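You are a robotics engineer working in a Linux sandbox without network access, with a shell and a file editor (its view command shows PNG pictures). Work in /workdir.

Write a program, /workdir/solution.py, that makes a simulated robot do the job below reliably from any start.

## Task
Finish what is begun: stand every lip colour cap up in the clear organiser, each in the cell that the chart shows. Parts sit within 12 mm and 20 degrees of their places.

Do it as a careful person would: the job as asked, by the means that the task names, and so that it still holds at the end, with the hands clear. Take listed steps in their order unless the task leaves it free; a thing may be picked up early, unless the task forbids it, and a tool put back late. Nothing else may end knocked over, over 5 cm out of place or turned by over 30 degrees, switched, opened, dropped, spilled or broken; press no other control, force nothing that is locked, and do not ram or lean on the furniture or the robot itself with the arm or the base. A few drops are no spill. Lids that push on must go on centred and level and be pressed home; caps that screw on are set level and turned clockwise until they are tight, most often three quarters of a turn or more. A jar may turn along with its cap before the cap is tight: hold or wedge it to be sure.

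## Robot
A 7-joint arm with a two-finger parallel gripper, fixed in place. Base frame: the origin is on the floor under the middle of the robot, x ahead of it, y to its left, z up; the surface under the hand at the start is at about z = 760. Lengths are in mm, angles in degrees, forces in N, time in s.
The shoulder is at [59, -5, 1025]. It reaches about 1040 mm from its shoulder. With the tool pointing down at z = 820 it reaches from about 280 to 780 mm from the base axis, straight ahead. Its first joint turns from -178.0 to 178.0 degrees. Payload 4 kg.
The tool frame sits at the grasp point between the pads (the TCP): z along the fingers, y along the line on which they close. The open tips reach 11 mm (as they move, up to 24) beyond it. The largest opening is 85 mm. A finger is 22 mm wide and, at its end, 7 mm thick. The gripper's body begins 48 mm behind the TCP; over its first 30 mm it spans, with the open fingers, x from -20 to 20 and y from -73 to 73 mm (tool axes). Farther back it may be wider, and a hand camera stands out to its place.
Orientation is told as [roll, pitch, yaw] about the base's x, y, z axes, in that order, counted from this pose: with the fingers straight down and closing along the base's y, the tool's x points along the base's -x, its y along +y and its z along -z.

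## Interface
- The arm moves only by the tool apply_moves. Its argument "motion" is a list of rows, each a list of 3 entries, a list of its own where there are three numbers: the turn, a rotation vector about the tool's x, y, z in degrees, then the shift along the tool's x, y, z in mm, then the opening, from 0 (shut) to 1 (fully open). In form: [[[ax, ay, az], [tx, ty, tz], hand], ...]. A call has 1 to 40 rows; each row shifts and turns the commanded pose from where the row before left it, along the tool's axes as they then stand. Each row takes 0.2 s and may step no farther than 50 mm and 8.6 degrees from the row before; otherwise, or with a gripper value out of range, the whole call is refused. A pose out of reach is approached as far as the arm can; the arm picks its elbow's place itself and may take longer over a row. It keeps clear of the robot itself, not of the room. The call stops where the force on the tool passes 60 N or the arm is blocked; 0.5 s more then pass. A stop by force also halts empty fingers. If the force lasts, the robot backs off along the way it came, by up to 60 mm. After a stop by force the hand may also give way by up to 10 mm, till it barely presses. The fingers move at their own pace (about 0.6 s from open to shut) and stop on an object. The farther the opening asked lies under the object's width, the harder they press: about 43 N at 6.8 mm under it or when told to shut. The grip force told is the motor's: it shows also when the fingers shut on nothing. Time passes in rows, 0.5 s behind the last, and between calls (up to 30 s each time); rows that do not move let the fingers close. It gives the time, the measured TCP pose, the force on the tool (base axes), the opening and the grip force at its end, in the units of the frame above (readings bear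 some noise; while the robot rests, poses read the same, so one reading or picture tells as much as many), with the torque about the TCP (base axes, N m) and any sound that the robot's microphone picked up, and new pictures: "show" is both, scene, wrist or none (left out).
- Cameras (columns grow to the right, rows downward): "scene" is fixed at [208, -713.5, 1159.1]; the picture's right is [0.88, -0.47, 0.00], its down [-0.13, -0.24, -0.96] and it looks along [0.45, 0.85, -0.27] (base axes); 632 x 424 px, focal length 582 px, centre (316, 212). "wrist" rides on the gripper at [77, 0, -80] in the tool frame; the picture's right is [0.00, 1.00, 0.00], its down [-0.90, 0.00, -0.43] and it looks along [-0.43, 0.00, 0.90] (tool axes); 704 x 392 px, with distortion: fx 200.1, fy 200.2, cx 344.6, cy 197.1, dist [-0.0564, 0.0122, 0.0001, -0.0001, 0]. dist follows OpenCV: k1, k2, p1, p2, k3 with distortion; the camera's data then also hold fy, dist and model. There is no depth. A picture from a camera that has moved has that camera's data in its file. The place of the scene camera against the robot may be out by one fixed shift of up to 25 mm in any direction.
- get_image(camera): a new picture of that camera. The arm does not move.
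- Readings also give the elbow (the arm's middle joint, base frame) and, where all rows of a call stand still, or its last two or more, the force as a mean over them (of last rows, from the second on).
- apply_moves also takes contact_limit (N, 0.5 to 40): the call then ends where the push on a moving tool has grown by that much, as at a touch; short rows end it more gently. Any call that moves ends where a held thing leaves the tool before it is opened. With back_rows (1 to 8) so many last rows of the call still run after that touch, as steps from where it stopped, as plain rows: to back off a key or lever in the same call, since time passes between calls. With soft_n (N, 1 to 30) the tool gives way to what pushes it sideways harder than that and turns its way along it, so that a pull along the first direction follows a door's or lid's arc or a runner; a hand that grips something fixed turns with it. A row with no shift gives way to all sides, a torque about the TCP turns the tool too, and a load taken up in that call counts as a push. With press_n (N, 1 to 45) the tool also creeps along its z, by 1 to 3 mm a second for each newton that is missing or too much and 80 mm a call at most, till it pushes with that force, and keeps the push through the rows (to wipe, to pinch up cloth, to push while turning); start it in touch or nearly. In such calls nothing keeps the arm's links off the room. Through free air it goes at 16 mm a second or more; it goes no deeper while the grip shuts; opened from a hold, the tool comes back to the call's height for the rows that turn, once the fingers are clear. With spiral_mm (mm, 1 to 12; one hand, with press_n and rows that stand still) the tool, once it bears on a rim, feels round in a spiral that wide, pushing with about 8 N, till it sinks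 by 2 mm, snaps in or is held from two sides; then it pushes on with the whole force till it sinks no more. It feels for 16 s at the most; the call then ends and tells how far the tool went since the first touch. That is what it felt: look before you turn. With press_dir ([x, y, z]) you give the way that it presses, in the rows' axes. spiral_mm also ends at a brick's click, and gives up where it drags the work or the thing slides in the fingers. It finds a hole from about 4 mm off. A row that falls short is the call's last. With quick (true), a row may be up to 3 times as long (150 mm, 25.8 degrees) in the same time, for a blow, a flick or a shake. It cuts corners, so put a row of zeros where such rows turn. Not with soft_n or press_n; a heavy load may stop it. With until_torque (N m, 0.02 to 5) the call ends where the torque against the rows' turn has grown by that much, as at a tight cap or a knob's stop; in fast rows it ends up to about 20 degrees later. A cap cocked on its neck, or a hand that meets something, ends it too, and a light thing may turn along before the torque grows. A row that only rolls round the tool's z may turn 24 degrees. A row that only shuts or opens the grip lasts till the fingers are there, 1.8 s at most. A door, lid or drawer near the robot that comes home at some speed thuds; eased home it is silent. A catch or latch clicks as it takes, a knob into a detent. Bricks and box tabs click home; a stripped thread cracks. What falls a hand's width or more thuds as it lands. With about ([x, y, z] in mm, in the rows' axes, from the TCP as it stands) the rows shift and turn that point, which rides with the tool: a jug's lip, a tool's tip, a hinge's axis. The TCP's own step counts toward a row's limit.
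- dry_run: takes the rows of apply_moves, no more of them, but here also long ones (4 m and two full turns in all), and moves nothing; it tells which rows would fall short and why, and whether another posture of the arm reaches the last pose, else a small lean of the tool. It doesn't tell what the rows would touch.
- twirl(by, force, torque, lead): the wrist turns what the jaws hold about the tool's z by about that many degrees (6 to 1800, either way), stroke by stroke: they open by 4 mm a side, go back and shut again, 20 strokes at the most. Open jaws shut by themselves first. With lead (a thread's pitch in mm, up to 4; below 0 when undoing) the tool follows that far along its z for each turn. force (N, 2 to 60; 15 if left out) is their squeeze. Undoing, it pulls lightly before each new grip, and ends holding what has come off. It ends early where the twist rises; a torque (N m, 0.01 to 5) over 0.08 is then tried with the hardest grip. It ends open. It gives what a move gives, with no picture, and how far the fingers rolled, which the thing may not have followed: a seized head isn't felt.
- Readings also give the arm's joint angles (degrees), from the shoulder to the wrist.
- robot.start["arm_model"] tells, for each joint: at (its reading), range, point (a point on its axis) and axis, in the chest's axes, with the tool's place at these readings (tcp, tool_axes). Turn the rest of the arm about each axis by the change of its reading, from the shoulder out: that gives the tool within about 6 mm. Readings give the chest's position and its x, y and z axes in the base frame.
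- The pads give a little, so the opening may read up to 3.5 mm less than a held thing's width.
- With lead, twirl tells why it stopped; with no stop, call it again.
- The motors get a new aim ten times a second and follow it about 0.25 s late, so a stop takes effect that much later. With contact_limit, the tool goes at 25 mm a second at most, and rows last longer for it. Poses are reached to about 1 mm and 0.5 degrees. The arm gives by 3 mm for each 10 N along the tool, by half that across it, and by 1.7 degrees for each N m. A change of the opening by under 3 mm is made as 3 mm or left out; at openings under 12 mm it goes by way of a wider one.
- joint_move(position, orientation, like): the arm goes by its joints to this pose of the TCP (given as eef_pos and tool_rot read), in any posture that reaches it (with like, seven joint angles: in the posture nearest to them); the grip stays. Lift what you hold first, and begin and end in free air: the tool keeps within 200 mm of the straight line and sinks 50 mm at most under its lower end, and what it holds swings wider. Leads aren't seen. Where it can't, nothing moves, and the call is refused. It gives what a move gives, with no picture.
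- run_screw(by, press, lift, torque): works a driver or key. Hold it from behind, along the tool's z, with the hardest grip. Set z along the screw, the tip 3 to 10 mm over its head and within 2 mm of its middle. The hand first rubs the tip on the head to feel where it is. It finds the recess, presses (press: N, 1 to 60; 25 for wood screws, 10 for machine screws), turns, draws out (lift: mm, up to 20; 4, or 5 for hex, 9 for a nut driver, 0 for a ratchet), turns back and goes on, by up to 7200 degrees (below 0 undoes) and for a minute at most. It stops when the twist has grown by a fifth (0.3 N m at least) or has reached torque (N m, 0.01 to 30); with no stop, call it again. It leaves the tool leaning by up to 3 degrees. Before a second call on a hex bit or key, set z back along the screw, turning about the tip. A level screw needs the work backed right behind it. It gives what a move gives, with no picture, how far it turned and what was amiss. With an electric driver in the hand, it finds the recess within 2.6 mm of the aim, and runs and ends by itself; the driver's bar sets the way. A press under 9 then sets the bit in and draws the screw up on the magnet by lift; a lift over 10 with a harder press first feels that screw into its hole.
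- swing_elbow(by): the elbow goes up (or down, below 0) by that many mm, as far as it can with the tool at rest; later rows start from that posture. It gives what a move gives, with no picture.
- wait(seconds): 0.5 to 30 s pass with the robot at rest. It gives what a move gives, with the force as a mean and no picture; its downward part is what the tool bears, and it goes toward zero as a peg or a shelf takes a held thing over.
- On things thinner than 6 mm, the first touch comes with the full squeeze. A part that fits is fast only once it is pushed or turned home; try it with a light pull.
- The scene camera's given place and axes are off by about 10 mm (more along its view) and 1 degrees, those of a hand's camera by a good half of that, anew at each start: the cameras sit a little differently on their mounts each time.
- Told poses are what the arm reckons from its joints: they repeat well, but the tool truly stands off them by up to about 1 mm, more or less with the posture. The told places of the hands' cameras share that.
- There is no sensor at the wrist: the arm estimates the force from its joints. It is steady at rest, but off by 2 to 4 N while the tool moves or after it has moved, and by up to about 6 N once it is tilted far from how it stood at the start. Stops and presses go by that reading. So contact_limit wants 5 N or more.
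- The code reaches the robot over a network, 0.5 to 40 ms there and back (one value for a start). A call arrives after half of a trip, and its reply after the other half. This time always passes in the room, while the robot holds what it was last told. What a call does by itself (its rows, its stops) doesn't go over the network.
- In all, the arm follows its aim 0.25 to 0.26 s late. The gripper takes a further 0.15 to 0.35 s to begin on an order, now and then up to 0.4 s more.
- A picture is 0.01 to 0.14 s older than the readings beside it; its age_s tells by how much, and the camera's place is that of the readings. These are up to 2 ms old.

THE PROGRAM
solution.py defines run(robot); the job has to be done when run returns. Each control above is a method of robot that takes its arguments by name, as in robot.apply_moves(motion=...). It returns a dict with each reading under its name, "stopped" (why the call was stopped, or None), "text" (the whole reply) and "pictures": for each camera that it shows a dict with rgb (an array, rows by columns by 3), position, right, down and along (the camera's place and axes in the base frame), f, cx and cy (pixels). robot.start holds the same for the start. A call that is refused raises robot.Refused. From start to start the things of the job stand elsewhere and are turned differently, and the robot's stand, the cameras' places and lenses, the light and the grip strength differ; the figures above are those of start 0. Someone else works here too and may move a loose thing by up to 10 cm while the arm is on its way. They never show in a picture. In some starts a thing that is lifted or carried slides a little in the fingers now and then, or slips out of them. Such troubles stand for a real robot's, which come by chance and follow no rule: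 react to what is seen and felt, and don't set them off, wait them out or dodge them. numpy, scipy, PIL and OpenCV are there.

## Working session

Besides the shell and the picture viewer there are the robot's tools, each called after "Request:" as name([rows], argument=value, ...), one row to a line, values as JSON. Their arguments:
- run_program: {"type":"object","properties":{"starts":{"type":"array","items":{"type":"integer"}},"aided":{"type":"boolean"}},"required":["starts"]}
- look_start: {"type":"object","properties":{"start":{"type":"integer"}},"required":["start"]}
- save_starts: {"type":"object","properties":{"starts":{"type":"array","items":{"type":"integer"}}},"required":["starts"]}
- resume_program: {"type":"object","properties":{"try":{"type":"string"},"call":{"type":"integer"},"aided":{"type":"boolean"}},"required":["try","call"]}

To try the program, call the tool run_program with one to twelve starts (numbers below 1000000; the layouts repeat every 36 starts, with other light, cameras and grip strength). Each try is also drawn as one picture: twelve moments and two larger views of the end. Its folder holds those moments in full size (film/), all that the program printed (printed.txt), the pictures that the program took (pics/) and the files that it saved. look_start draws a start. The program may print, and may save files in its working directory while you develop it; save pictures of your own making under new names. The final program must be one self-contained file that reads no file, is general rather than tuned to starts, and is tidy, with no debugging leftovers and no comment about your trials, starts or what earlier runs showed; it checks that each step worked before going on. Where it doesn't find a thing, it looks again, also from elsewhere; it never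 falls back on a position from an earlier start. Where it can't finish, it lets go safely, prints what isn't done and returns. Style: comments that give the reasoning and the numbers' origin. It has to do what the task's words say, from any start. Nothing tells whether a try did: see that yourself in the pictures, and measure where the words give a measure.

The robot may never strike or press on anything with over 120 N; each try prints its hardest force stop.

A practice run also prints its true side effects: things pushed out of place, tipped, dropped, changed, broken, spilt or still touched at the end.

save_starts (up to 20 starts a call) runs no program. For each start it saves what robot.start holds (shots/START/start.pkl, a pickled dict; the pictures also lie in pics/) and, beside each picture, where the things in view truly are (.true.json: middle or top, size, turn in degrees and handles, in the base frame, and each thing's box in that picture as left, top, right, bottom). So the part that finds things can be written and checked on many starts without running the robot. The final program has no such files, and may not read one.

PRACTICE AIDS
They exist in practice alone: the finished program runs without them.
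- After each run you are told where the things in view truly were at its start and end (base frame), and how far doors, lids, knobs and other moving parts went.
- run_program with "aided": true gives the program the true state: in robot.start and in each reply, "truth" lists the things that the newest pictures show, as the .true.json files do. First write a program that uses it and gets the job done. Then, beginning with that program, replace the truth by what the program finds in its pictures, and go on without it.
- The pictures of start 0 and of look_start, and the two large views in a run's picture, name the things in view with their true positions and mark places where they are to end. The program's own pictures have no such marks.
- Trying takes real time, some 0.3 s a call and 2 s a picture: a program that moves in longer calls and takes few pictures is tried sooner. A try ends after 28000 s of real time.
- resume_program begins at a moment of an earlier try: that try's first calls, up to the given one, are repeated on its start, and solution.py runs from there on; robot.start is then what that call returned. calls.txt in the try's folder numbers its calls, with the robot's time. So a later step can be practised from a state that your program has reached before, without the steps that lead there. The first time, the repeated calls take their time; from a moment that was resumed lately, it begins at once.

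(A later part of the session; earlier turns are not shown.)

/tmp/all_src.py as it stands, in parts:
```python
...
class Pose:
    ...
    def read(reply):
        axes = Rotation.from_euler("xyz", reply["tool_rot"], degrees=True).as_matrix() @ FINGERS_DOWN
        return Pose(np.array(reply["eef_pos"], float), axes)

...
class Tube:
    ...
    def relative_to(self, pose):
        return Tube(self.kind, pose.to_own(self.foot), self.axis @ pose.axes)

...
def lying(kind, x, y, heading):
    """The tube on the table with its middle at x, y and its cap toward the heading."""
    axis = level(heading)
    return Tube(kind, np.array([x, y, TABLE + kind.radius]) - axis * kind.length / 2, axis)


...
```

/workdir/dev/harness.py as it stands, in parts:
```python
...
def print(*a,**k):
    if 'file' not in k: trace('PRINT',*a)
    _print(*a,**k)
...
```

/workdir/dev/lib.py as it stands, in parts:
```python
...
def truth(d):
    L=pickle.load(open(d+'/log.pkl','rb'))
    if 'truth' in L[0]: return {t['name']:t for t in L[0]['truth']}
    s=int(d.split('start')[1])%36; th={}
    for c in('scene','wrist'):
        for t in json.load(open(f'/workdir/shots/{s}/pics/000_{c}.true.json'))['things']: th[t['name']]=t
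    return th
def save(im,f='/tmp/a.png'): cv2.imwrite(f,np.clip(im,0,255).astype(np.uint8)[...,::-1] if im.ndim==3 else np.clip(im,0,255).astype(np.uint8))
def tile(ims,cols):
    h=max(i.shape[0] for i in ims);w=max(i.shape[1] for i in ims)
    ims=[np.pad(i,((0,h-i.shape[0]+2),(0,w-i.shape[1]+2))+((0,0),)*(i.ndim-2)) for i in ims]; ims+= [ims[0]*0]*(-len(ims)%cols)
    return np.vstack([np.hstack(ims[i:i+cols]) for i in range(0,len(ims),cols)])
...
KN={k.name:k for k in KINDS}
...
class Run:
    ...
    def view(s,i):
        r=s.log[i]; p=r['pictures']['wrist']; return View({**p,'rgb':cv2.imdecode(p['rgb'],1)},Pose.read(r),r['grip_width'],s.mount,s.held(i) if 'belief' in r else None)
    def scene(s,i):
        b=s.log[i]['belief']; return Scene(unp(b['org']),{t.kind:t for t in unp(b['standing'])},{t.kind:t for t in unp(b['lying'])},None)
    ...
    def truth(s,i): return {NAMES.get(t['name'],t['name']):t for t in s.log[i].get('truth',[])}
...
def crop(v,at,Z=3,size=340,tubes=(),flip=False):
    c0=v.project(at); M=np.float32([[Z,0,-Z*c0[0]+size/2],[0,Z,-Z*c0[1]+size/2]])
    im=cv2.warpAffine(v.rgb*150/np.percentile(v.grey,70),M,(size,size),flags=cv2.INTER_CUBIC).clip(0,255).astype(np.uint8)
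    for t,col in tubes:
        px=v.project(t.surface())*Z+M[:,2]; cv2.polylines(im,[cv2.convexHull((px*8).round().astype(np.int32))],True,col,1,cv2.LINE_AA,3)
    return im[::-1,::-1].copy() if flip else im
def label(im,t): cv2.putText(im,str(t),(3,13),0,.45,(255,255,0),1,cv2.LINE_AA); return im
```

```bash
cd /workdir; cat src/i_ways.py src/j_hand.py src/k_job.py
```

```text
# ---------------------------------------------------------------- finding a way

RISES, PULLS = (0, 25, 50, 85, 120, 160, 200, 250), (0, 30, -40, 70, 130)       # up, and toward the robot


class Route:
    """Ways to a target: straight slides up from the things, a swing by the joints, and straight slides down.
    They are as low as is safe, so that a tube that slips out does not fall far."""

    def __init__(self, scene, arm, opening, held, target):
        self.scene, self.arm, self.target = scene, arm, target
        fingers = np.concatenate(finger_parts(round(opening)))[::3]
        self.body = np.concatenate([fingers, HAND_BODY] + ([held.surface()] if held else []))
        # Room from the filled cells, the furniture and the table. A swing's path is known to about 10 mm, and two
        # lying tubes, one on the other, are 38 mm high.
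        self.wanted, self.least = np.array([26, 14, 50 if held else 65]), np.array([12, 2, 38])

    def room(self, poses):
        points = np.concatenate([pose.to_base(self.body) for pose in poses])
        close = points[self.scene.from_organiser(points) < 130]
        return np.array([self.scene.from_cells(close).min(initial=30), self.scene.from_furniture(points).min(),
                         points[:, 2].min() - TABLE])

    def penalty(self, room):
        """What too little room in a swing is worth, in mm of detour."""
        return np.maximum(self.wanted - room, 0) @ [30, 9, 15] if (room >= self.least).all() else math.inf

    def swing_room(self, first, last):
        path = np.linspace(first, last, 3 + int(abs(last - first).max() / 2.5))
        return self.room([self.arm.forward(joints)[0] for joints in path])

    def can_slide(self, start, end):
        """Slides are true to 1 mm, so they may pass closer. Nothing overhangs, so upright ones are always free."""
        if math.dist(start.at[:2], end.at[:2]) < 0.1 and start.near(end, math.inf, 0.1):
            return True
        return (self.room(start.steps_to(end, 8, 3)) >= [4, min(3, self.room([start])[1] - 1), 25]).all()

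    def exits(self, pose):
        """(length, room at the end, poses) of the slides from this pose to places that a swing may start from."""
        ways, inward = [(0, [pose])], -level(bearing(pose.at))
        for rise, pull in list(itertools.product(RISES, PULLS))[1:]:
            if stop := self.arm.within_reach(pose.moved(rise * UP + pull * inward)):
                by = sorted(ways[1:], key=lambda way: math.dist(way[1][-1].at, stop.at))[:2]
                if way := next((way for _, way in ways[:1] + by if self.can_slide(way[-1], stop)), None):
                    leans = not stop.near(pose, math.inf, 1)
                    ways.append((rise + 0.6 * abs(pull) + 10 * len(way) + 40 * leans, way + [stop]))
        return [(length, room, way) for length, way in ways if ((room := self.room(way[-1:])) >= self.least).all()]

    def arrivals(self):
        return self.exits(self.target)

    def plan(self, here, joints):
        """(poses up, the swing's last joint angles, poses down from there) of the best way; None if there is none."""
        pairs = [(self.penalty(np.minimum(up[1], down[1])), up[0] + down[0], up[2], down[2])
                 for up, down in itertools.product(self.exits(here), self.arrivals)]
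        best, best_cost = None, math.inf
        for least_penalty, detour, up, down in sorted(pairs, key=lambda pair: pair[0] + pair[1]):
            if least_penalty + detour >= best_cost:
                break
            first = self.arm.posture(up[-1], joints)[0] if up[1:] else joints
            if last := self.arm.posture(down[-1], first):
                cost = self.penalty(self.swing_room(first, last[0])) + detour
                if cost < best_cost:
                    best, best_cost = (up[1:], last[0], down[::-1]), cost
        return best
# ---------------------------------------------------------------- moving

class Mishap(Exception):
    """Things are not as they were thought to be: a tube has gone, slipped out or is in the way."""


class Hand:
    """The arm's controls, and what the gripper holds."""

    def __init__(self, robot):
        self.robot, self.reply = robot, robot.start
        self.arm = Arm(robot.start)
        self.mount = NOMINAL_MOUNT
        self.order = 85.0       # the opening last asked for
        self.held = None        # the tube between the fingers, in the tool frame
        self.origin = None      # a pose at which it lies on the table

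    @property
    def pose(self):
        return Pose.read(self.reply)

    @property
    def joints(self):
        return np.array(self.reply["joint angles"])

    @property
    def opening(self):
        return self.reply["grip_width"]

    def view(self):
        """The picture that came with the last move."""
        return View(self.reply["pictures"]["wrist"], self.pose, self.opening, self.mount, self.held)

    def take_reply(self, reply):
        """Keep the readings, and notice a lost tube: the pads give by 3.5 mm at most."""
        self.reply = reply
        if self.held and self.opening < self.held.kind.width - 4.5:
            name, self.held = self.held.kind.name, None
            raise Mishap(f"{name} slipped out of the fingers")

    def slide(self, *stages, step=45.0, **options):
        """Go in straight lines through poses; a number among them sets the opening. Only a move with a
        contact_limit may be stopped on its way."""
        rows, pose = [], self.pose
        for stage in stages:
            if isinstance(stage, Pose):
                for after in pose.steps_to(stage, step, 7):
                    twist = Rotation.from_matrix(pose.axes.T @ after.axes).as_rotvec(degrees=True)
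                    rows.append([twist.tolist(), pose.to_own(after.at).tolist(), self.order / 85])
                    pose = after
            else:
                self.order = float(stage)
            rows.append([[0, 0, 0], [0, 0, 0], self.order / 85])        # the arm lags by a row, and would cut corners
        for first in range(0, len(rows), 40):
            self.take_reply(self.robot.apply_moves(motion=rows[first:first + 40], **options))
            if stopped := self.reply["stopped"]:
                if "left the tool" in stopped and not self.held:        # also told of a tube that was let go of
                    self.slide(*stages, step=step, **options)
                elif "contact_limit" not in options:
                    raise Mishap("the arm was stopped on its way")
                return

    def swing(self, pose, joints, longest=75.0):
        """Go by the joints. The robot promises its path only to 200 mm and may refuse a long one, so the way is
        cut into legs along the straight line between the two postures."""
        first = self.joints
        legs = math.ceil(np.linalg.norm(joints - first) / longest + 1e-6)
        for leg, via in enumerate(np.linspace(first, joints, legs + 1)[1:], 1):
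            stop = pose if leg == legs else self.arm.forward(via)[0]
            orientation = Rotation.from_matrix(stop.axes @ FINGERS_DOWN).as_euler("xyz", degrees=True)
            try:
                self.take_reply(self.robot.joint_move(position=stop.at.tolist(), orientation=orientation.tolist(),
                                                      like=via.tolist()))
            except self.robot.Refused:
                if longest < 20:
                    raise Mishap("the arm finds no way") from None
                self.swing(stop, via, np.linalg.norm(via - self.joints) / 1.9)
            if self.reply["stopped"]:
                raise Mishap("the arm was stopped on its way")

    def travel(self, scene, target, *further, **options):
        """Go to the target, clear of everything, and slide on through further stages."""
        narrow = [38] if self.opening > 42 else []      # the open hand is 146 mm wide
        route = Route(scene, self.arm, 38 if narrow else self.opening, self.held, target)
        if self.pose.near(target, 70, 30) and route.can_slide(self.pose, target):
            self.slide(*narrow, target, *further, **options)
            return
        for _ in range(3):
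            if not (way := route.plan(self.pose, self.joints)):
                break
            up, joints, down = way
            self.slide(*narrow, *up)
            # In slides the arm places its elbow as it likes, so the swing is checked anew.
            if route.penalty(route.swing_room(self.joints, joints)) < math.inf:
                self.swing(down[0], joints)
                self.slide(*(down[1:] or down), *further, **options)
                return
        raise Mishap("the arm finds no way")
# ---------------------------------------------------------------- the job

# From these places (x, y at z = 975) the hand camera sees the whole work area at least three times.
SURVEY = np.array([(520, -190), (680, -190), (680, 0), (520, 0), (520, 190), (680, 190), (560, 380)])
OTHER_VIEWS = [(0, 0), (25, -70), (-20, 70)]        # shifts of all these places, for looking again
# Places in the organiser's frame, over its tallest tube, from which the camera looks into and between the rows.
CELL_VIEWS = np.array([(-40, 60, 220), (-60, 0, 220), (-40, -60, 220)])
REST = Pose(np.array([450.0, 0.0, 1060.0]), attitude(0))
MOST_MISHAPS = 45


def stands(match):
    """Whether a tube shows in the cell where it was sought; an empty cell or another tube rates lower."""
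    return match.colour > 0.5 and match.outline > 0.68 and match.share > 0.15


def stands_well(match):
    """The task allows 20 degrees, and the lean is measured to about 5."""
    return stands(match) and match.tube.lean < 15


class Job:
    def __init__(self, robot):
        self.hand = Hand(robot)
        self.arm = self.hand.arm
        self.scene = None
        self.unsure = True      # the scene has to be surveyed before the next step
        self.done = set()       # the kinds that were seen standing in their cells
        self.failed = []        # poses of grips that did not work
        self.doubts = []        # a kind for each time that it looked like another from close by
        self.mishaps = 0
        self.shifts = itertools.cycle(OTHER_VIEWS)

    def survey(self):
        """Look over the whole table, with an empty hand, and map it anew."""
        hand = self.hand
        stops = [Pose(np.array([x, y, 975.0]), attitude(180, 20)) for x, y in SURVEY + next(self.shifts)]
        if self.scene:
            hand.travel(self.scene, stops[0])
        else:       # the arm starts high over everything
            hand.swing(stops[0], self.arm.posture(stops[0], hand.joints)[0], longest=math.inf)
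        views = []
        for stop in stops:
            hand.slide(85, stop, show="wrist")
            views.append(hand.view())
        if not self.scene:
            if not (mount := calibrate_mount(views)):
                raise Mishap("the hand camera does not show the fingers clearly")
            hand.mount = mount
            for view in views:
                view.mount_at(mount)
        guess = guess_organiser([(view, view.open_sky) for view in views])
        scene = self.scene or Scene(guess, {kind: Scene.upright(kind) for kind in BEGUN}, {}, None)
        score, organiser = scene.locate(views, [scene.organiser] + beside(guess, (0, -CELL_PITCH, CELL_PITCH)))
        if score < 0.75:
            raise Mishap("the organiser is not in sight")
        scene.organiser = organiser
        scene.map_table(views)
        self.scene, self.unsure = scene, False

    def inspect(self):
        """Look at the organiser from three sides, note which tubes stand well, and return the views."""
        hand, scene, views = self.hand, self.scene, []
        for place in CELL_VIEWS:
            hand.travel(scene, Pose(scene.organiser.to_base(place), attitude(0, -25)), 85, show="wrist")
            views.append(hand.view())
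        self.relocate(views)
        self.done |= {kind for kind in scene.standing if stands_well(scene.find_upright(views, kind, cell_of(kind)))}
        return views

    def relocate(self, views):
        """Update the organiser's pose from close views. There it rates 1.35 or more, but seldom a cell's width or
        half of it beside its true place."""
        scene = self.scene
        score, organiser = scene.locate(views, [scene.organiser])
        if score < 1.3:
            score, organiser = scene.locate(views, beside(scene.organiser, np.arange(-24, 25, 6)))
        if score < (0.9 if organiser.near(scene.organiser, 3, 2) else 1.25):
            raise Mishap("the organiser is no longer where it was")
        scene.organiser = organiser

    def refit(self, view, tube):
        """Update the tube and its neighbours from a close view."""
        scene, sights = self.scene, [self.scene.sight(view)]

        def find(tube, least_share):
            for reach in (3, 18):
                found, colour, outline, share = fit_lying(sights, tube, reach)
                if share < least_share:
                    return tube
                if colour > 0.58 and outline > 0.6:
                    return found
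            return None

        for other in list(scene.lying.values()):
            if other is not tube and tube.distance(other.surface()).min() < 20:
                scene.lying[other.kind] = find(other, 0.6) or other
        if not (found := find(tube, 0.3)):
            raise Mishap(f"{tube.kind.name} is no longer where it was")
        scene.lying[tube.kind] = found
        return found

    def aim(self, tube, grip, plan):
        """Look at the tube from over the grip and plan the grip afresh, until the plan holds. Returns the tube,
        the grip or None, and the last view."""
        hand, scene = self.hand, self.scene
        for _ in range(3):
            above = grip.pose.moved(HOVER * UP)
            wide = next((width for width in (85, 50) if hand_room(scene, above, width) > 2 * AMPLE), grip.opening + 6)
            hand.travel(scene, above, wide, show="wrist")
            view = hand.view()
            tube = self.refit(view, tube)
            grip = plan(tube, grip)
            if grip is None or grip.pose.moved(HOVER * UP).near(above, 30, 26):
                break
        return tube, grip, view

    def take(self, tube, grip):
        """Grip the lying tube and lift it."""
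        hand, scene, above = self.hand, self.scene, grip.pose.moved(HOVER * UP)
        hand.travel(scene, above, grip.opening, grip.pose.moved(26 * UP))
        hand.slide(grip.pose, step=4.5, contact_limit=10)
        if hand.pose.at[2] > grip.pose.at[2] + 3:
            # The finger tips have landed on tubes. Opened with a light push, they roll the neighbours apart.
            wide = next((width for width in grip.opening + np.array([32, 22, 12])
                         if hand_room(replace(scene, lying={}), hand.pose, width) > AMPLE), grip.opening)
            hand.slide(hand.pose.moved(-3 * UP), wide, above)
            trouble = f"{tube.kind.name} was hemmed in"
        else:
            hand.slide(0)
            if abs(hand.opening - tube.kind.width) < 1.2:       # the opening reads true to 0.3 mm
                del scene.lying[tube.kind]
                hand.held, hand.origin = in_hand(tube, hand.pose), hand.pose
                hand.slide(above, step=25, show="wrist")
                return
            hand.slide(max(grip.opening, hand.opening + 4), above)
            trouble = f"the fingers did not shut on {tube.kind.name}"
        self.failed.append(grip.pose)
        raise Mishap(trouble)

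    def lay_down(self):
        """Lay the held tube on a free spot, or else back where it was taken."""
        hand, scene, held = self.hand, self.scene, self.hand.held
        for second_try in (False, True):
            spot = free_spot(scene, self.arm, held, hand.origin) or hand.origin
            hand.travel(scene, spot.moved(HOVER * UP), spot.moved(22 * UP))
            hand.slide(spot, step=4, contact_limit=10)
            tube = held.seen_from(hand.pose)
            scene.lying[held.kind] = lying(held.kind, *tube.middle[:2], bearing(tube.axis))
            if hand.pose.at[2] < spot.at[2] + 6:
                break
            # Either something lies there, or, if it happens again, the tube hangs low in the fingers.
            self.unsure = True
        hand.held = None
        hand.slide(held.kind.width + 10, spot.moved(HOVER * UP))

    def holds_true(self):
        """Whether the last picture shows the tube in the fingers as it was taken."""
        turned = turned_in_hand(self.hand.view())
        self.hand.held = turned or self.hand.held
        return not turned

    def insert(self):
        """Stand the held tube in its cell. It stays in the hand if it has turned there or does not go in."""
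        hand, scene, held = self.hand, self.scene, self.hand.held
        kind, depth = held.kind, cell_depth(cell_of(held.kind)[0])
        if not (self.holds_true() and (seat := seating(scene, held))):
            return
        lift, shift = seat
        hand.travel(scene, placing_pose(scene, held, depth + 22), show="wrist")
        self.relocate([hand.view()])
        try:
            for nudge in ((0, 0), (1.5, 0), (-1.5, 0), (0, 1.5), (0, -1.5)):
                if not self.holds_true():
                    return
                pose = placing_pose(scene, held, 0, shift).moved(scene.organiser.axes[:, :2] @ nudge)
                hand.slide(pose.moved((depth + 15) * UP), pose.moved(lift * UP), step=3, contact_limit=6)
                if hand.pose.at[2] - pose.at[2] < depth - 6:        # past the lowest rim
                    hand.held = None
                    break
                hand.slide(pose.moved((depth + 22) * UP), show="wrist")
        finally:
            if not hand.held:       # also if it has slipped out, so close over the cell
                scene.standing[kind] = Tube(kind, cell_floor(*cell_of(kind)) + [0, shift, 0], UP)
        if not hand.held:
            hand.slide(kind.width + 3.5, hand.pose.moved(35 * UP), show="wrist")
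            if stands_well(scene.find_upright([hand.view()], kind, cell_of(kind))):
                self.done.add(kind)

    def take_out(self, kind, depth):
        """Draw a tube that stands askew or in another's cell out along its axis, if the fingers get at it."""
        hand, scene, tube = self.hand, self.scene.without(kind), self.scene.standing[kind]
        on_table = lying(kind, *scene.organiser.at[:2], 180)
        level_grip = slanting_pose(on_table, slant_for(scene, self.arm, kind), grip_depth(scene, kind))
        held = in_hand(on_table, level_grip)
        spot, pose = free_spot(scene, self.arm, held, level_grip), holding_pose(scene, held, tube)
        along, opening = scene.organiser.axes @ tube.axis, kind.width + 7
        if not spot or nearest(scene.standing_tubes(), pose.to_base(hand_points(opening))).min() < -2:
            raise Mishap(f"{kind.name} stands wrongly, out of the fingers' reach")
        hand.travel(self.scene, pose.moved(45 * along), opening)
        hand.slide(pose, step=4, contact_limit=8)
        if hand.pose.near(pose, 4, 5):
            hand.slide(0)
            if abs(hand.opening - kind.width) < 1.2:
                del self.scene.standing[kind]
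                hand.held, hand.origin = held, spot
                hand.slide(pose.moved((depth + 22) * along), step=15)
                return
        hand.slide(opening, pose.moved(45 * along))
        raise Mishap(f"the fingers did not shut on {kind.name}")

    def search_cells(self, kind):
        """Look in the organiser for a tube that is neither known to stand well nor seen on the table."""
        scene, views = self.scene, self.inspect()
        if kind in self.done:
            return
        cells = [cell_of(other) for other in KINDS if other is kind or other not in scene.standing]
        match, cell = max(((scene.find_upright(views, kind, cell), cell) for cell in cells),
                          key=lambda option: stands(option[0]) * option[0].score)
        if not stands(match):
            scene.standing.pop(kind, None)
            raise Mishap(f"{kind.name} is not in sight")
        scene.standing[kind] = match.tube.relative_to(scene.organiser)
        if cell == cell_of(kind) and stands_well(match):
            self.done.add(kind)
        else:
            self.take_out(kind, cell_depth(cell[0]))

    def advance(self, kind):
        """One pick toward standing this kind in its cell: of the tube itself, or of one that hems it in."""
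        scene, arm = self.scene, self.arm
        tube, slant, depth = scene.lying[kind], slant_for(scene, arm, kind), grip_depth(scene, kind)

        def slanting(tube, _=None):
            grip = standing_grip(scene, arm, tube, slant, depth)
            if grip and grip.room > 2 and not any(grip.pose.near(pose, 12, 16) for pose in self.failed):
                return grip
            return None

        def carrying(tube, planned=None):
            biases = [(pose, 2.5) for pose in self.failed] + ([(planned.pose, -0.7)] if planned else [])
            return carrying_grip(scene, arm, tube, biases)

        def gap(other):
            return tube.distance(other.surface()).min()

        if grip := slanting(tube):
            tube, grip, view = self.aim(tube, grip, slanting)
            if grip and self.doubts.count(kind) < 2 and has_rival([scene.sight(view)], tube, scene.to_do()):
                self.doubts.append(kind)
                self.failed.append(grip.pose)       # so it is first moved to where it can be seen on its own
                raise Mishap(f"{kind.name} looks like another from close by")
            if grip:
                self.take(tube, grip)
                self.insert()
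            return
        options = [(grip.cost, grip, tube)] if (grip := carrying(tube)) else []
        if not grip or grip.cost > 3.5:
            options += [(max(grip.cost, 2.5) + 1 + gap(other) / 10, grip, other) for other in scene.lying.values()
                        if other is not tube and gap(other) < 25 and (grip := carrying(other))]
        if not options:
            raise Mishap(f"{kind.name} is out of reach")
        _, grip, tube = min(options, key=lambda option: option[0])
        tube, grip, _ = self.aim(tube, grip, carrying)
        if grip:
            self.take(tube, grip)

    def attempt(self, step, *arguments):
        """Do one step, with an empty hand and a true map to begin with."""
        try:
            if self.hand.held:
                self.lay_down()
            if self.unsure:
                self.survey()
            step(*arguments)
        except Mishap as mishap:
            print(f"Looking again: {mishap}.")
            self.unsure = True
            self.mishaps += 1

    def stand_up(self, kind):
        searches = []

        def step():
            if kind in self.scene.lying:
                self.advance(kind)
            else:
                searches.append(kind)
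                self.search_cells(kind)

        for _ in range(14):
            if kind in self.done or len(searches) == len(OTHER_VIEWS) + 1 or self.mishaps >= MOST_MISHAPS:
                break
            self.attempt(step)
        if self.scene and kind not in self.scene.lying and not self.hand.held:
            self.scene.standing.setdefault(kind, Scene.upright(kind))       # it may be there unseen: keep clear

    def check_all(self):
        """Later work may have knocked a tube. One that is mostly hidden now counts as it was seen before."""
        views = self.inspect()
        matches = {kind: self.scene.find_upright(views, kind, cell_of(kind)) for kind in self.done}
        self.done -= {kind for kind, match in matches.items() if match.share > 0.6 and not stands_well(match)}

    def work(self):
        # Back rows first, so that the hand leans over empty cells; short before long, so that it clears neighbours.
        order = sorted(KINDS, key=lambda kind: (-cell_of(kind)[0], kind not in BEGUN, kind.length))
        for _ in range(2):
            for kind in order:
                self.stand_up(kind)
            self.attempt(self.check_all)
            if len(self.done) == len(KINDS):
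                break
        self.unsure = not self.scene
        self.attempt(lambda: self.hand.travel(self.scene, REST))
        left = [kind.name for kind in KINDS if kind not in self.done]
        print("Not seen standing in its cell: " + "; ".join(left) if left else "All lip colours stand in their cells.")


def run(robot):
    Job(robot).work()
```

```bash
cd /workdir; cat dev/lib.py; cat dev/pr.sh; cat dev/calls.py; cat dev/fake.py; ls dev; ls runs | tail -20
```

```text
import glob,pickle,time,json,os,sys
_src=''.join(open(f).read()+'\n\n' for f in sorted(glob.glob('/workdir/src/[a-z]_*.py')))
open('/tmp/all_src.py','w').write(_src); exec(compile(_src,'/tmp/all_src.py','exec'),globals())
np.set_printoptions(suppress=True,precision=2,linewidth=200)
SURVEYS=sorted(glob.glob('/workdir/runs/01[01]_*')); OLD=sorted(glob.glob('/workdir/runs/00[45]_*'))
MOUNTS=pickle.load(open('/workdir/dev/mounts.pkl','rb'))
def load(d,name='log.pkl'):
    L=pickle.load(open(d+'/'+name,'rb'))
    V=[View(r['pictures']['wrist'],Pose.read(r),r['grip_width'],NOMINAL_MOUNT) for r in L[1:] if 'wrist' in r['pictures']]
    V=[v for v in V if v.opening>80 and v.tool.axes[2,2]<-.9 and v.tool.at[2]<1010]
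    m=Pose(*MOUNTS[d]) if d in MOUNTS else calibrate_mount(V)
    for v in V: v.mount_at(m)
    return V,m,L
def truth(d):
    L=pickle.load(open(d+'/log.pkl','rb'))
    if 'truth' in L[0]: return {t['name']:t for t in L[0]['truth']}
    s=int(d.split('start')[1])%36; th={}
    for c in('scene','wrist'):
        for t in json.load(open(f'/workdir/shots/{s}/pics/000_{c}.true.json'))['things']: th[t['name']]=t
    return th
def save(im,f='/tmp/a.png'): cv2.imwrite(f,np.clip(im,0,255).astype(np.uint8)[...,::-1] if im.ndim==3 else np.clip(im,0,255).astype(np.uint8))
def tile(ims,cols):
    h=max(i.shape[0] for i in ims);w=max(i.shape[1] for i in ims)
    ims=[np.pad(i,((0,h-i.shape[0]+2),(0,w-i.shape[1]+2))+((0,0),)*(i.ndim-2)) for i in ims]; ims+= [ims[0]*0]*(-len(ims)%cols)
    return np.vstack([np.hstack(ims[i:i+cols]) for i in range(0,len(ims),cols)])
def untone(t):
    L,a,b=np.moveaxis(t,-1,0); g=L-(a-b)/3
    return np.exp(np.stack([g+a,g,g-b],-1))*1.25-.25
NAMES={'black lipstick':'black lipstick','pale pink lemon-print lip gloss':'pale pink, lemon','lilac-cap lip gloss':'lilac cap, no lemon','peach lemon-print lip gloss':'peach, lemon','square pink lipstick':'square pink lipstick','gold-cap lip gloss':'brown, gold cap','crusted cream lip oil':'cream, crusted','silver-cap lip gloss':'red, silver cap','purple lip cream':'all purple','coral and pink lip tint':'coral and pink','flower-cap lip gloss':'flowers on the cap','red-striped lip tint':'red stripes','crusted white lip tint':'slim white, crusted','clear pink lip gloss':'long, all pink','short pink black-cap lip gloss':'short, black cap','long red black-cap lip gloss':'long, black cap','frosted-cap lip tint':'dark red, grey cap'}
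def true_tubes(th):
    o={}
    for k,t in th.items():
        if k in NAMES:
            u=level(t['yaw']+90); o[NAMES[k]]=(np.array(t['centre'])-u*t['size'][2]/2,t['yaw']+90)
    return o
KN={k.name:k for k in KINDS}
def scenes():
    F={**pickle.load(open('/workdir/dev/found0.pkl','rb')),**pickle.load(open('/workdir/dev/found1.pkl','rb'))}
    return {d:(Scene(Pose(*f['org']),{k:Scene.upright(k) for k in BEGUN},{KN[n]:Tube(KN[n],a,b) for n,a,b in f['tubes']},f['furn']),Arm(f['start']),f['tones'].astype(np.float32)) for d,f in sorted(F.items())}
def unp(x):
    if isinstance(x,tuple) and x and x[0]=='T': return Tube(KN[x[1]],x[2],x[3])
    if isinstance(x,tuple) and x and x[0]=='P': return Pose(x[1],x[2])
    return [unp(y) for y in x] if isinstance(x,list) else x
class Run:
    def __init__(s,d):
        s.d=d if d.startswith('/') else '/workdir/runs/'+d; s.log,ev=pickle.load(open(s.d+'/log.pkl','rb')); s.ev=[(i,n,unp(a),unp(r)) for i,n,a,r in ev]
        s.mount=next(unp(r['belief']['mount']) for r in s.log if 'belief' in r); s.pics=[i for i,r in enumerate(s.log) if i and 'wrist' in r['pictures']]
    def view(s,i):
        r=s.log[i]; p=r['pictures']['wrist']; return View({**p,'rgb':cv2.imdecode(p['rgb'],1)},Pose.read(r),r['grip_width'],s.mount,s.held(i) if 'belief' in r else None)
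    def scene(s,i):
        b=s.log[i]['belief']; return Scene(unp(b['org']),{t.kind:t for t in unp(b['standing'])},{t.kind:t for t in unp(b['lying'])},None)
    def held(s,i): return unp(s.log[i]['belief']['held'])
    def truth(s,i): return {NAMES.get(t['name'],t['name']):t for t in s.log[i].get('truth',[])}
    def true_lying(s,i): return {KN[n]:Tube(KN[n],f,level(h)) for n,(f,h) in true_tubes({t['name']:t for t in s.log[i].get('truth',[]) if t['tilt']>85 and t['centre'][2]<773}).items()}
def crop(v,at,Z=3,size=340,tubes=(),flip=False):
    c0=v.project(at); M=np.float32([[Z,0,-Z*c0[0]+size/2],[0,Z,-Z*c0[1]+size/2]])
    im=cv2.warpAffine(v.rgb*150/np.percentile(v.grey,70),M,(size,size),flags=cv2.INTER_CUBIC).clip(0,255).astype(np.uint8)
    for t,col in tubes:
        px=v.project(t.surface())*Z+M[:,2]; cv2.polylines(im,[cv2.convexHull((px*8).round().astype(np.int32))],True,col,1,cv2.LINE_AA,3)
    return im[::-1,::-1].copy() if flip else im
def label(im,t): cv2.putText(im,str(t),(3,13),0,.45,(255,255,0),1,cv2.LINE_AA); return im
#!/bin/bash
# PRINT lines with the call number before them
for d in "$@"; do echo "== $d"; awk '/^ *#[0-9]/{n=$1; w=$3} /^PRINT/{sub("PRINT Looking again: ","");print n, w, $0}' runs/$d/trace.txt | uniq -f2 -c | cut -c5-110; done
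import sys,re
d,a,b=sys.argv[1],int(sys.argv[2]),int(sys.argv[3]); cur=0
for l in open(f'/workdir/runs/{d}/trace.txt'):
    m=re.match(r' *#(\d+)',l)
    if m: cur=int(m[1])
    if a<=cur<=b and (len(sys.argv)>4 or not re.search('fit_lying|-> None|Job.refit|Job.stand_up|> Job.pick',l)):
        l=re.sub(r' +',' ',l.strip()).replace(', ',','); l=re.sub(r' w\d+ c\d+','',l); l=re.sub(r'(\d)\.\d(?=[,\]])',r'\1',l) if m else re.sub(r' \d+\.\ds$','',l)
        print(re.sub(r'stopped in row (\d+): the force on the tool changed.*',r'contact\1',l)[:150])
# kinematic stand-in for the robot: checks the planning code paths and timing without the simulator
exec(open('/workdir/dev/lib.py').read())
class Fake:
    def __init__(s,arm,start):
        s.arm=arm; s.p=Pose(np.array([560.,380,975]),attitude(180,20)); s.q=arm.posture(s.p)[0]; s.w=85; s.start={**start,**s.rep()}; s.n=0; s.t=0; s.job=None; s.low=[]; s.top=[]; s.min=np.full(3,99.)
    def rep(s): return dict(eef_pos=s.p.at.tolist(),tool_rot=Rotation.from_matrix(s.p.axes@FINGERS_DOWN).as_euler('xyz',degrees=True).tolist(),grip_width=s.w,stopped=None,**{'joint angles':list(s.q)})
    def room(s,p):
        h=s.job.hand; S=s.job.scene; b=hand_points(s.w); b=p.to_base(np.concatenate([b,h.held.surface()]) if h.held else b)
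        return np.array([S.from_cells(b).min(),S.from_furniture(b).min(),b[:,2].min()-TABLE])
    def apply_moves(s,motion,**k):
        s.n+=1; s.t+=.5+.2*len(motion); up=True
        for a,t,g in motion:
            assert np.linalg.norm(a)<8.6 and np.linalg.norm(t)<=50 and 0<=g<=1
            p=s.p; s.p=Pose(s.p.to_base(np.array(t,float)),s.p.axes@Rotation.from_rotvec(a,degrees=True).as_matrix())
            if g: s.w=g*85
            elif not s.job.hand.held: s.w=min(s.job.scene.lying.values(),key=lambda t:t.distance(s.p.to_base(np.array([0,0,20.])))).kind.width
            if 'contact_limit' not in k and math.dist(p.at[:2],s.p.at[:2])>.5 and ((r:=s.room(s.p))<[3.5,0,24]).any(): s.low.append(('slide',r.round()))
            r=s.arm.posture(s.p,s.q)
            if r is None: s.low.append(('reach',s.p.at.round()))
            else: s.q=r[0]
        return s.rep()
    def joint_move(s,position,orientation,like):
        s.n+=1; s.t+=.5+abs(s.q-like).max()/20; P=[s.arm.forward(q)[0] for q in np.linspace(s.q,like,20)]
        s.min=np.minimum(s.min,np.min([s.room(p) for p in P],axis=0))
        if s.job.hand.held: s.top.append(max(s.job.hand.held.seen_from(p).middle[2] for p in P)-TABLE)
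        s.q=np.array(like); s.p=Pose.read(dict(eef_pos=position,tool_rot=orientation)); return s.rep()
def fsurvey(s):
    for x,y in SURVEY[[0,-1]]: s.hand.travel(s.scene,Pose(np.array([x,y,975.]),attitude(180,20)),85)
    s.unsure=False
Hand.view=lambda s:None; Job.survey=fsurvey; Fake.Refused=KeyError; Job.refit=lambda s,v,t:t; Job.relocate=lambda s,v:None; Scene.sight=lambda *a:None
turned_in_hand=has_rival=lambda *a:None; Scene.find_upright=lambda s,v,k,c:Match(Scene.upright(k),1,1,1)
_seat=seating; LIFTS=[]; PT=[]
def seating(S,h): r=_seat(S,h); LIFTS.append('%s:%g/%.1f'%(h.kind.name[:5],*r) if r else h.kind.name+'NONE'); return r
_plan=Route.plan
def plan(*a): t=time.time(); r=_plan(*a); PT.append(time.time()-t); return r
Route.plan=plan
F={**pickle.load(open('/workdir/dev/found0.pkl','rb')),**pickle.load(open('/workdir/dev/found1.pkl','rb'))}
if __name__=='__main__':
  for n,(d,(S,arm,t)) in enumerate(scenes().items()):
    if not (any(d.endswith('start'+a) for a in sys.argv[1:]) or sys.argv[1]=='%%%d'%(n%2)): continue
    t0=time.time(); R=Fake(arm,F[d]['start']); J=Job(R); R.job=J; J.scene=S; LIFTS.clear(); PT.clear(); J.work()
    print(d[14:],'%.0fs'%(time.time()-t0),'plan %d %.1f %.1f'%(len(PT),np.mean(PT),max(PT)),'calls',R.n,'sim %.0f'%R.t,len(J.done),'swing',R.min.round(),'top',np.percentile(R.top,[50,100]).round(),R.low[:4],*(LIFTS if '-v' in sys.argv else []),flush=True)
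ba.py
build.py
cache.py
calls.py
corr.pkl
e_tubes.tpl
evalfind.py
exp_base.py
fake.py
fing.pkl
fing.py
forces.py
found0.pkl
found1.pkl
geo.py
gone.py
harness.py
jumps.py
kinds.pkl
learn.py
lib.py
mk.py
mounts.pkl
org.pkl
orgfit.py
picks.py
pr.sh
simjob.py
survey_main.py
takes.py
th19.pkl
tr.sh
013_start1
013_start13
013_start19
014_start13
015_start100
015_start101
015_start102
015_start103
015_start104
015_start105
015_start13
015_start19
016_start0
016_start103
016_start104
016_start105
016_start13
016_start19
016_start20
016_start4
```

```bash
cd /workdir; bash dev/pr.sh 016_start0 016_start4 016_start13 016_start19 016_start20 016_start103 016_start104 016_start105 | cut -c1-160
```

```text
== 016_start0
  2 #85 w365 short, black cap was hemmed in.
  1 #155 w654 long, black cap slipped out of the fingers.
  1 #593 w2535 the arm finds no way.
  1 #633 w2700 PRINT DEV BUDGET OVER
== 016_start4
  2 #84 w339 short, black cap was hemmed in.
  1 #141 w599 long, black cap was hemmed in.
 21 #588 w2520 the arm finds no way.
  1 #649 w2704 PRINT DEV BUDGET OVER
== 016_start13
  1 #68 w280 long, black cap was hemmed in.
  2 #87 w361 short, black cap was hemmed in.
  3 #120 w508 short, black cap is no longer where it was.
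  1 #171 w753 short, black cap was hemmed in.
  1 #389 w1680 red stripes is no longer where it was.
  1 #465 w2010 coral and pink was hemmed in.
  1 #512 w2193 flowers on the cap is no longer where it was.
  1 #666 w2699 PRINT DEV BUDGET OVER
== 016_start19
  1 #147 w579 long, all pink slipped out of the fingers.
 12 #169 w676 long, all pink is out of reach.
  1 #537 w2365 square pink lipstick slipped out of the fingers.
  1 #556 w2433 peach, lemon was hemmed in.
  1 #624 w2702 PRINT DEV BUDGET OVER
== 016_start20
  4 #15 w96 square silver stands wrongly, out of the fingers' reach.
  2 #150 w691 short, black cap was hemmed in.
  1 #352 w1609 red stripes was hemmed in.
  1 #370 w1694 red, silver cap slipped out of the fingers.
  1 #568 w2478 black lipstick slipped out of the fingers.
  1 #619 w2683 peach, lemon slipped out of the fingers.
  1 #624 w2700 PRINT DEV BUDGET OVER
== 016_start103
  2 #83 w368 short, black cap was hemmed in.
  1 #122 w561 short, black cap slipped out of the fingers.
  2 #157 w715 long, black cap was hemmed in.
  1 #329 w1520 red stripes is no longer where it was.
  1 #472 w2168 red, silver cap slipped out of the fingers.
  1 #521 w2353 pale pink, lemon slipped out of the fingers.
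  1 #522 w2355 the arm was stopped on its way.
  1 #608 w2705 PRINT DEV BUDGET OVER
== 016_start104
  2 #85 w337 short, black cap was hemmed in.
  3 #183 w726 slim white, crusted was hemmed in.
  1 #451 w1895 flowers on the cap slipped out of the fingers.
  1 #637 w2664 the arm finds no way.
  1 #650 w2701 PRINT DEV BUDGET OVER
== 016_start105
  3 #70 w309 short, black cap was hemmed in.
  2 #289 w1285 red stripes was hemmed in.
  1 #576 w2553 peach, lemon was hemmed in.
  1 #613 w2703 PRINT DEV BUDGET OVER
```

```bash
cd /workdir; python dev/calls.py 016_start4 578 596; python dev/calls.py 016_start0 586 597; python dev/calls.py 016_start104 630 641
```

```text
#578 joint [685,-154,926] [-20,20,-160] F [0,-0,3] g 26.4 0.0 J [-29 52 -5 53 -25 77 55]
#579 joint [689,-153,1036] [-18,50,-166] F [2,4,-0] g 26.7 0.1 J [-40 37 -8 81 -57 58 87]
#580 joint [618,-226,1076] [-0,62,-173] F [-0,3,-1] g 26.7 0.0 J [-50 20 -10 109 -88 39 119]
#581 apply [617,-226,826] [0,61,-172] F [0,1,0] g 85.1 0.0 J [ -40 52 3 118 -126 57 170] PIC
standing_grip -> G(P[ 617. -225.9 781.5][ 0. 62. -173.4] w24.5 room3.0 cost0.1)
Job.aim -> (<brown,gold cap [ 664.2 -220.4 768.2] h-173.4 z0.00>,G(P[ 617. -225.9 781.5][ 0. 62. -173.4] w24.5 room3.0 cost0.1),.)
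has_rival -> False
>> Job.take <brown,gold cap [ 664.2 -220.4 768.2] h-173.4 z0.00> G(P[ 617. -225.9 781.5][ 0. 62. -173.4] w24.5 room3.0 cost0.1)
#582 apply [617,-225,807] [-0,62,-173] F [0,3,1] g 24.1 0.1 J [ -36 56 8 118 -128 63 169]
#583 apply [618,-226,782] [-0,62,-173] F [0,2,0] g 24.1 0.0 J [ -31 60 16 117 -130 69 167]
#584 apply [617,-226,781] [-0,62,-173] F [0,2,0] g 16.5 24.8 J [ -31 60 16 117 -129 70 167]
#585 apply [617,-225,826] [-0,62,-173] F [0,3,-0] g 16.5 25.0 J [ -30 53 17 119 -127 66 163] PIC
>> Job.insert
seating -> (17.00,0.00)
Route.plan -> ((P[ 589.1 -215.2 946.3][ -0.2 62.1 -173.7]),[ 3.8 -4.6 38.2 139.2 -30.5 23.4 -121.9],(P[ 359.5 -124.1 946.7][ 0. -27.9 -2.7],P[ 397.3 -
#586 apply [589,-214,946] [0,61,-173] F [-1,2,-2] g 16.5 24.9 J [ -30 33 19 124 -115 58 150]
Route.plan -> ((P[ 561.5 -204.4 946.5][ 0.1 61.9 -173.7]),[ -32.4 1.5 0. 125.7 -26.9 30.8 -129.8],(P[ 425.7 -146.9 981.7][ 0. -27.9 -2.7],P[ 425.7 -14
#587 apply [561,-204,947] [0,61,-173] F [0,0,0] g 16.5 24.3 J [ -31 32 20 129 -114 60 153]
Route.plan -> ((P[ 533.2 -194.2 947.1][ 0.1 61.9 -173.6]),[ -32.4 1.5 0. 125.7 -26.9 30.8 -129.8],(P[ 425.7 -146.9 981.7][ 0. -27.9 -2.7],P[ 425.7 -14
#588 apply [533,-194,946] [0,61,-173] F [0,1,-1] g 16.5 24.6 J [ -32 30 21 134 -114 62 157]
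PRINT Looking again: the arm finds no way.
> Job.lay_down
free_spot -> P[ 617.7 -225.6 781.8][ -0.2 62.1 -173.5]
Route.plan -> ((P[ 571.2 -208.4 946.4][ 0.1 61.9 -173.7]),[-40. 50.1 -0. 111.5 56.5 -50.6 -17.5],(P[ 655.3 -239.3 851.8][ -0.2 62.1 -173.5],P[ 617.7 -
#589 apply [571,-207,946] [0,61,-173] F [-1,3,-1] g 16.5 25.0 J [ -30 32 20 127 -115 59 152]
Route.plan -> ((P[ 608.9 -220.9 946.2][ 0. 61.9 -173.7]),[-42. 48.6 -0. 118.7 55. -54.2 -11.9],(P[ 617.7 -225.6 851.8][ -0.2 62.1 -173.5],P[ 617.7 -22
#590 apply [609,-221,946] [0,61,-173] F [-0,2,-2] g 16.5 24.9 J [ -29 34 18 120 -115 56 148]
Route.plan -> ((P[ 580.9 -211.3 946.6][ 0.2 61.9 -173.6]),[-40. 50.1 -0. 111.5 56.5 -50.6 -17.5],(P[ 655.3 -239.3 851.8][ -0.2 62.1 -173.5],P[ 617.7 -
#591 apply [580,-211,947] [0,61,-173] F [0,1,-0] g 16.5 24.4 J [ -30 33 19 125 -115 58 151]
PRINT Looking again: the arm finds no way.
> Job.lay_down
free_spot -> P[ 617.7 -225.6 781.8][ -0.2 62.1 -173.5]
Route.plan -> ((P[ 618.4 -224.8 947. ][ 0.1 61.9 -173.7]),[-42. 48.6 -0. 118.7 55. -54.2 -11.9],(P[ 617.7 -225.6 851.8][ -0.2 62.1 -173.5],P[ 617.7 -2
#592 apply [618,-224,946] [0,61,-173] F [0,2,-1] g 16.5 25.1 J [ -29 35 18 119 -115 55 146]
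Route.plan -> ((P[ 590.5 -214.2 946.6][ 0.1 61.9 -173.6]),[-40. 50.1 -0. 111.5 56.5 -50.6 -17.5],(P[ 655.3 -239.3 851.8][ -0.2 62.1 -173.5],P[ 617.7 -
#593 apply [589,-214,946] [0,61,-173] F [0,2,0] g 16.5 24.7 J [ -30 33 19 124 -115 58 150]
Route.plan -> ((P[ 627.4 -228.1 946.8][ 0.1 61.9 -173.7]),[-42. 48.6 -0. 118.7 55. -54.2 -11.9],(P[ 617.7 -225.6 851.8][ -0.2 62.1 -173.5],P[ 617.7 -2
#594 apply [628,-227,946] [0,61,-173] F [-1,2,-0] g 16.5 25.1 J [ -28 36 18 117 -115 55 145]
PRINT Looking again: the arm finds no way.
> Job.lay_down
free_spot -> P[ 617.7 -225.6 781.8][ -0.2 62.1 -173.5]
Route.plan -> ((P[ 599.9 -217.7 946.5][ 0. 61.9 -173.7]),[-42. 48.6 -0. 118.7 55. -54.2 -11.9],(P[ 617.7 -225.6 851.8][ -0.2 62.1 -173.5],P[ 617.7 -22
#595 apply [599,-217,946] [0,61,-173] F [-0,1,-1] g 16.5 24.8 J [ -29 34 19 122 -115 57 149]
Route.plan -> ((P[ 637. -231.1 946.1][ 0.1 61.9 -173.7]),[-42. 48.6 -0. 118.7 55. -54.2 -11.9],(P[ 617.7 -225.6 851.8][ -0.2 62.1 -173.5],P[ 617.7 -22
#596 apply [637,-231,946] [0,61,-173] F [-0,2,-3] g 16.5 24.7 J [ -28 36 17 115 -114 54 144]
Route.plan -> ((P[ 609.1 -221.3 946.4][ 0.2 61.9 -173.5]),[-42. 48.6 -0. 118.7 55. -54.2 -11.9],(P[ 617.7 -225.6 851.8][ -0.2 62.1 -173.5],P[ 617.7 -2
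#586 joint [539,9,1009] [39,-24,-69] F [1,-1,0] g 18.2 42.5 J [ 64 6 64 131 34 1 82]
#587 joint [446,33,976] [-0,-27,0] F [0,-0,1] g 18.2 43.4 J [ 88 -8 75 130 30 27 145]
#588 apply [476,38,891] [0,-27,0] F [0,-1,2] g 18.2 42.8 J [158 -16 150 134 71 11 107] PIC
Scene.locate -> (1.40,P[527.2 24.3 760. ][-180. 0. -179.7])
#589 apply [477,35,859] [0,-27,0] F [0,-1,1] g 18.2 43.0 J [150 -26 138 137 105 20 74]
#590 apply [477,36,893] [0,-27,0] F [0,-1,0] g 21.8 0.2 J [148 -18 136 134 77 16 101] PIC
Scene.find_upright -> (<lilac cap,no lemon [490.9 35.9 798.9] h153.5 z1.00>,0.71,0.99,1.05)
> Job.advance square pink lipstick
carrying_grip -> G(P[ 787.6 -112.8 786.7][ 0. 12. 147.6] w28.0 room3.0 cost0.1)
>> Job.aim <square pink lipstick [ 791.8 -115.5 770. ] h-32.4 z0.00> G(P[ 787.6 -112.8 786.7][ 0. 12. 147.6] w28.0 room3.0 cost0.1)
Route.plan -> ((P[447.1 33.8 943.5][ 0.1 -27.9 0. ]),[ -6.6 61.6 -0. 40.3 5.6 67.3 -27.4],(P[ 787.6 -112.8 856.7][ 0. 12. 147.6],P[ 787.6 -112.8 831.7
#591 apply [446,33,943] [0,-27,0] F [1,-0,0] g 21.8 0.1 J [113 -12 99 134 49 23 127]
Route.plan -> ((P[446.7 33.6 968.2][ 0. -27.9 0.1]),[ -6.6 61.6 -0. 40.3 5.6 67.3 -27.4],(P[ 787.6 -112.8 856.7][ 0. 12. 147.6],P[ 787.6 -112.8 831.7]
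#592 apply [446,33,968] [0,-27,0] F [1,-0,0] g 21.8 0.1 J [ 99 -13 82 131 42 29 133]
Route.plan -> ((P[486.7 36.3 968.6][ 0.1 -27.9 0.1]),[ -6.6 61.6 -0. 40.3 5.6 67.3 -27.4],(P[ 787.6 -112.8 856.7][ 0. 12. 147.6],P[ 787.6 -112.8 831.7
#593 apply [487,36,968] [-0,-28,0] F [-0,-0,0] g 21.8 0.0 J [118 -18 99 126 51 32 127]
PRINT Looking again: the arm finds no way.
> Job.survey
Route.plan -> ((),[-34.4 25.1 0. 91.4 -15.1 47.9 43.1],(P[ 545. -260. 975.][ 0. 20. 180.]))
#594 joint [502,-84,1071] [23,-26,-68] F [0,0,1] g 21.8 0.1 J [ 64 -6 62 116 32 38 97]
#595 joint [525,-158,1048] [27,-3,-120] F [0,-1,0] g 21.8 0.0 J [ 16 10 32 104 8 43 71]
#596 joint [545,-259,974] [-0,20,-180] F [1,-1,1] g 21.8 0.1 J [-35 25 0 92 -15 48 44]
#597 apply [545,-259,975] [0,20,-179] F [1,-1,1] g 21.8 0.0 J [-35 25 0 92 -15 48 43]
#630 joint [614,-116,849] [4,3,52] F [-0,1,-0] g 16.5 22.9 J [ 1 50 25 69 -18 71 -104]
#631 joint [568,-96,856] [0,12,-9] F [0,-0,0] g 16.5 22.2 J [ 8 51 37 73 -26 78 -159]
#632 apply [696,-118,807] [-0,11,-9] F [-2,0,-0] g 16.5 22.7 J [ -4 73 35 28 -31 96 -171]
#633 apply [696,-117,786] [-0,11,-9] F [-2,0,1] g 16.5 23.0 J [ -3 74 34 29 -31 93 -170]
#634 apply [696,-118,831] [0,11,-9] F [-2,1,0] g 26.4 0.1 J [ -4 72 34 26 -31 98 -171]
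> Job.advance brown,gold cap
standing_grip -> G(P[ 632.9 -107. 781.5][ 0. 62. 170.2] w24.5 room3.0 cost0.0)
>> Job.aim <brown,gold cap [ 679.8 -115. 768.2] h170.2 z0.00> G(P[ 632.9 -107. 781.5][ 0. 62. 170.2] w24.5 room3.0 cost0.0)
Route.plan -> ((P[ 666.9 -113.9 951.8][ 0.3 11.6 -9.7]),[-11.5 42.3 -0. 138.4 1.7 -62.7 0. ],(P[ 603.4 -102. 876.5][ 0. 62. 170.2],P[ 632.9 -107. 826.
#635 apply [668,-113,952] [0,11,-9] F [-2,0,1] g 26.4 0.1 J [ -4 62 34 24 -29 109 -171]
Route.plan -> ((P[ 708. -120.4 977.2][ 0.3 1.9 -9.6]),[-11.5 35.2 0. 138. 1.8 -55.2 -0.2],(P[ 603.4 -102. 911.5][ 0. 62. 170.2],P[ 632.9 -107. 826.5][
#636 apply [707,-120,977] [0,1,-9] F [-1,1,1] g 26.4 0.0 J [ -4 59 34 26 -29 101 -171]
Route.plan -> ((P[ 677.6 -115.1 1137.9][ 0.3 -8.1 -9.6]),[-11.3 47.2 -0. 132.6 1.5 -61.8 -0. ],(P[ 632.9 -107. 851.5][ 0. 62. 170.2],P[ 632.9 -107. 82
#637 apply [677,-115,1137] [0,-8,-9] F [0,1,1] g 26.4 0.1 J [ -3 45 35 25 -28 105 -172]
PRINT Looking again: the arm finds no way.
> Job.survey
Route.plan -> ((P[ 648.1 -110.1 1137.2][ 0.4 -8.2 -9.6]),[-45.1 17. -11.7 104.3 -11.4 42.9 41.7],(P[ 481.8 -229.9 975. ][ 0. 20. 180.],P[ 545. -260. 9
#638 apply [648,-109,1137] [0,-8,-9] F [0,1,-0] g 26.4 0.0 J [ 2 38 36 39 -25 99 -168]
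#639 joint [618,-182,1097] [-4,-11,34] F [-0,0,0] g 26.4 0.1 J [ -10 32 25 56 -21 85 -116]
#640 joint [580,-223,1051] [-14,-6,80] F [-1,-1,1] g 26.4 0.1 J [-22 27 13 72 -18 71 -63]
#641 joint [533,-236,1010] [-15,9,127] F [-1,-0,1] g 26.4 0.0 J [-32 22 2 88 -16 57 -10]
```

```bash
cd /workdir; python dev/calls.py 016_start19 139 150; cat > /tmp/v.py <<'E'
exec(open('/workdir/dev/lib.py').read())
R=Run('016_start19'); k=KN['long, all pink']
ims=[]
for i in [p for p in R.pics if 150<=p<=170]:
    S=R.scene(170); t=S.lying[k]; v=R.view(i)
    ims.append(label(crop(v,t.middle,2.2,340,[(t,(0,255,0))]),i))
save(tile(ims[:8],4)); print(t.relative_to(S.organiser).foot,t.relative_to(S.organiser).top,R.truth(160).get(k.name))
E
OMP_NUM_THREADS=1 python /tmp/v.py
```

```text
#139 apply [625,22,917] [-0,-28,-1] F [1,-0,-1] g 16.3 0.0 J [-13 29 -23 105 36 24 144]
#140 joint [646,-75,882] [12,-8,-69] F [-0,0,-1] g 16.3 0.0 J [-16 38 -16 87 18 42 104]
#141 joint [651,-123,860] [0,6,-130] F [1,-1,-0] g 16.3 0.0 J [-18 47 -7 71 0 59 63]
#142 joint [666,-138,859] [-18,0,175] F [-0,-1,0] g 16.3 0.0 J [-22 56 0 54 -17 76 22]
#143 apply [695,-144,834] [-17,0,175] F [-0,-2,-0] g 50.4 0.0 J [-21 62 0 45 -17 78 21] PIC
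carrying_grip -> G(P[ 690.1 -144.3 787.9][-10. 0. 178.4] w24.0 room3.0 cost0.1)
Job.aim -> (<long,all pink [ 721. -141.7 768. ] h-1.6 z0.00>,G(P[ 690.1 -144.3 787.9][-10. 0. 178.4] w24.0 room3.0 cost0.1),.)
>> Job.take <long,all pink [ 721. -141.7 768. ] h-1.6 z0.00> G(P[ 690.1 -144.3 787.9][-10. 0. 178.4] w24.0 room3.0 cost0.1)
#144 apply [690,-144,814] [-10,0,178] F [0,-1,0] g 24.4 0.1 J [-17 60 3 51 -13 72 21]
#145 apply [689,-144,787] [-10,0,178] F [0,-0,0] g 24.4 0.1 J [-17 62 3 52 -13 69 21]
#146 apply [689,-144,788] [-10,0,178] F [0,-0,0] g 16.1 20.8 J [-17 62 3 52 -13 69 21]
#147 apply [690,-144,833] [-10,0,178] F [-0,-2,-1] g 0.0 16.9 J [-17 59 3 50 -12 74 20] PIC STOP stopped in row 3: the held thing left the tool; the c
PRINT Looking again: long,all pink slipped out of the fingers.
> Job.survey
Route.plan -> ((P[ 661. -138.1 858.3][-10. 0. 178.4]),[-34.5 25.1 -0. 91.4 -15.1 47.8 43.1],(P[ 545. -260. 975.][ 0. 20. 180.]))
#148 apply [661,-138,858] [-10,0,178] F [0,-0,-1] g 0.0 17.4 J [-17 53 2 58 -12 72 21]
#149 joint [545,-259,975] [0,19,180] F [0,-1,-0] g 0.0 16.8 J [-35 25 0 91 -15 48 43]
#150 apply [545,-259,975] [0,19,180] F [0,-0,-0] g 0.0 16.7 J [-35 25 0 91 -15 48 43]
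[-40.08 -79.98   8.  ] [ 67.23 -92.21   8.  ] {'name': 'clear pink lip gloss', 'centre': [698.0, -124.0, 768.0], 'size': [16.0, 16.0, 88.0], 'yaw': 84.0, 'tilt': 90, 'foot_top_z': [759.0, 777.0]}
```

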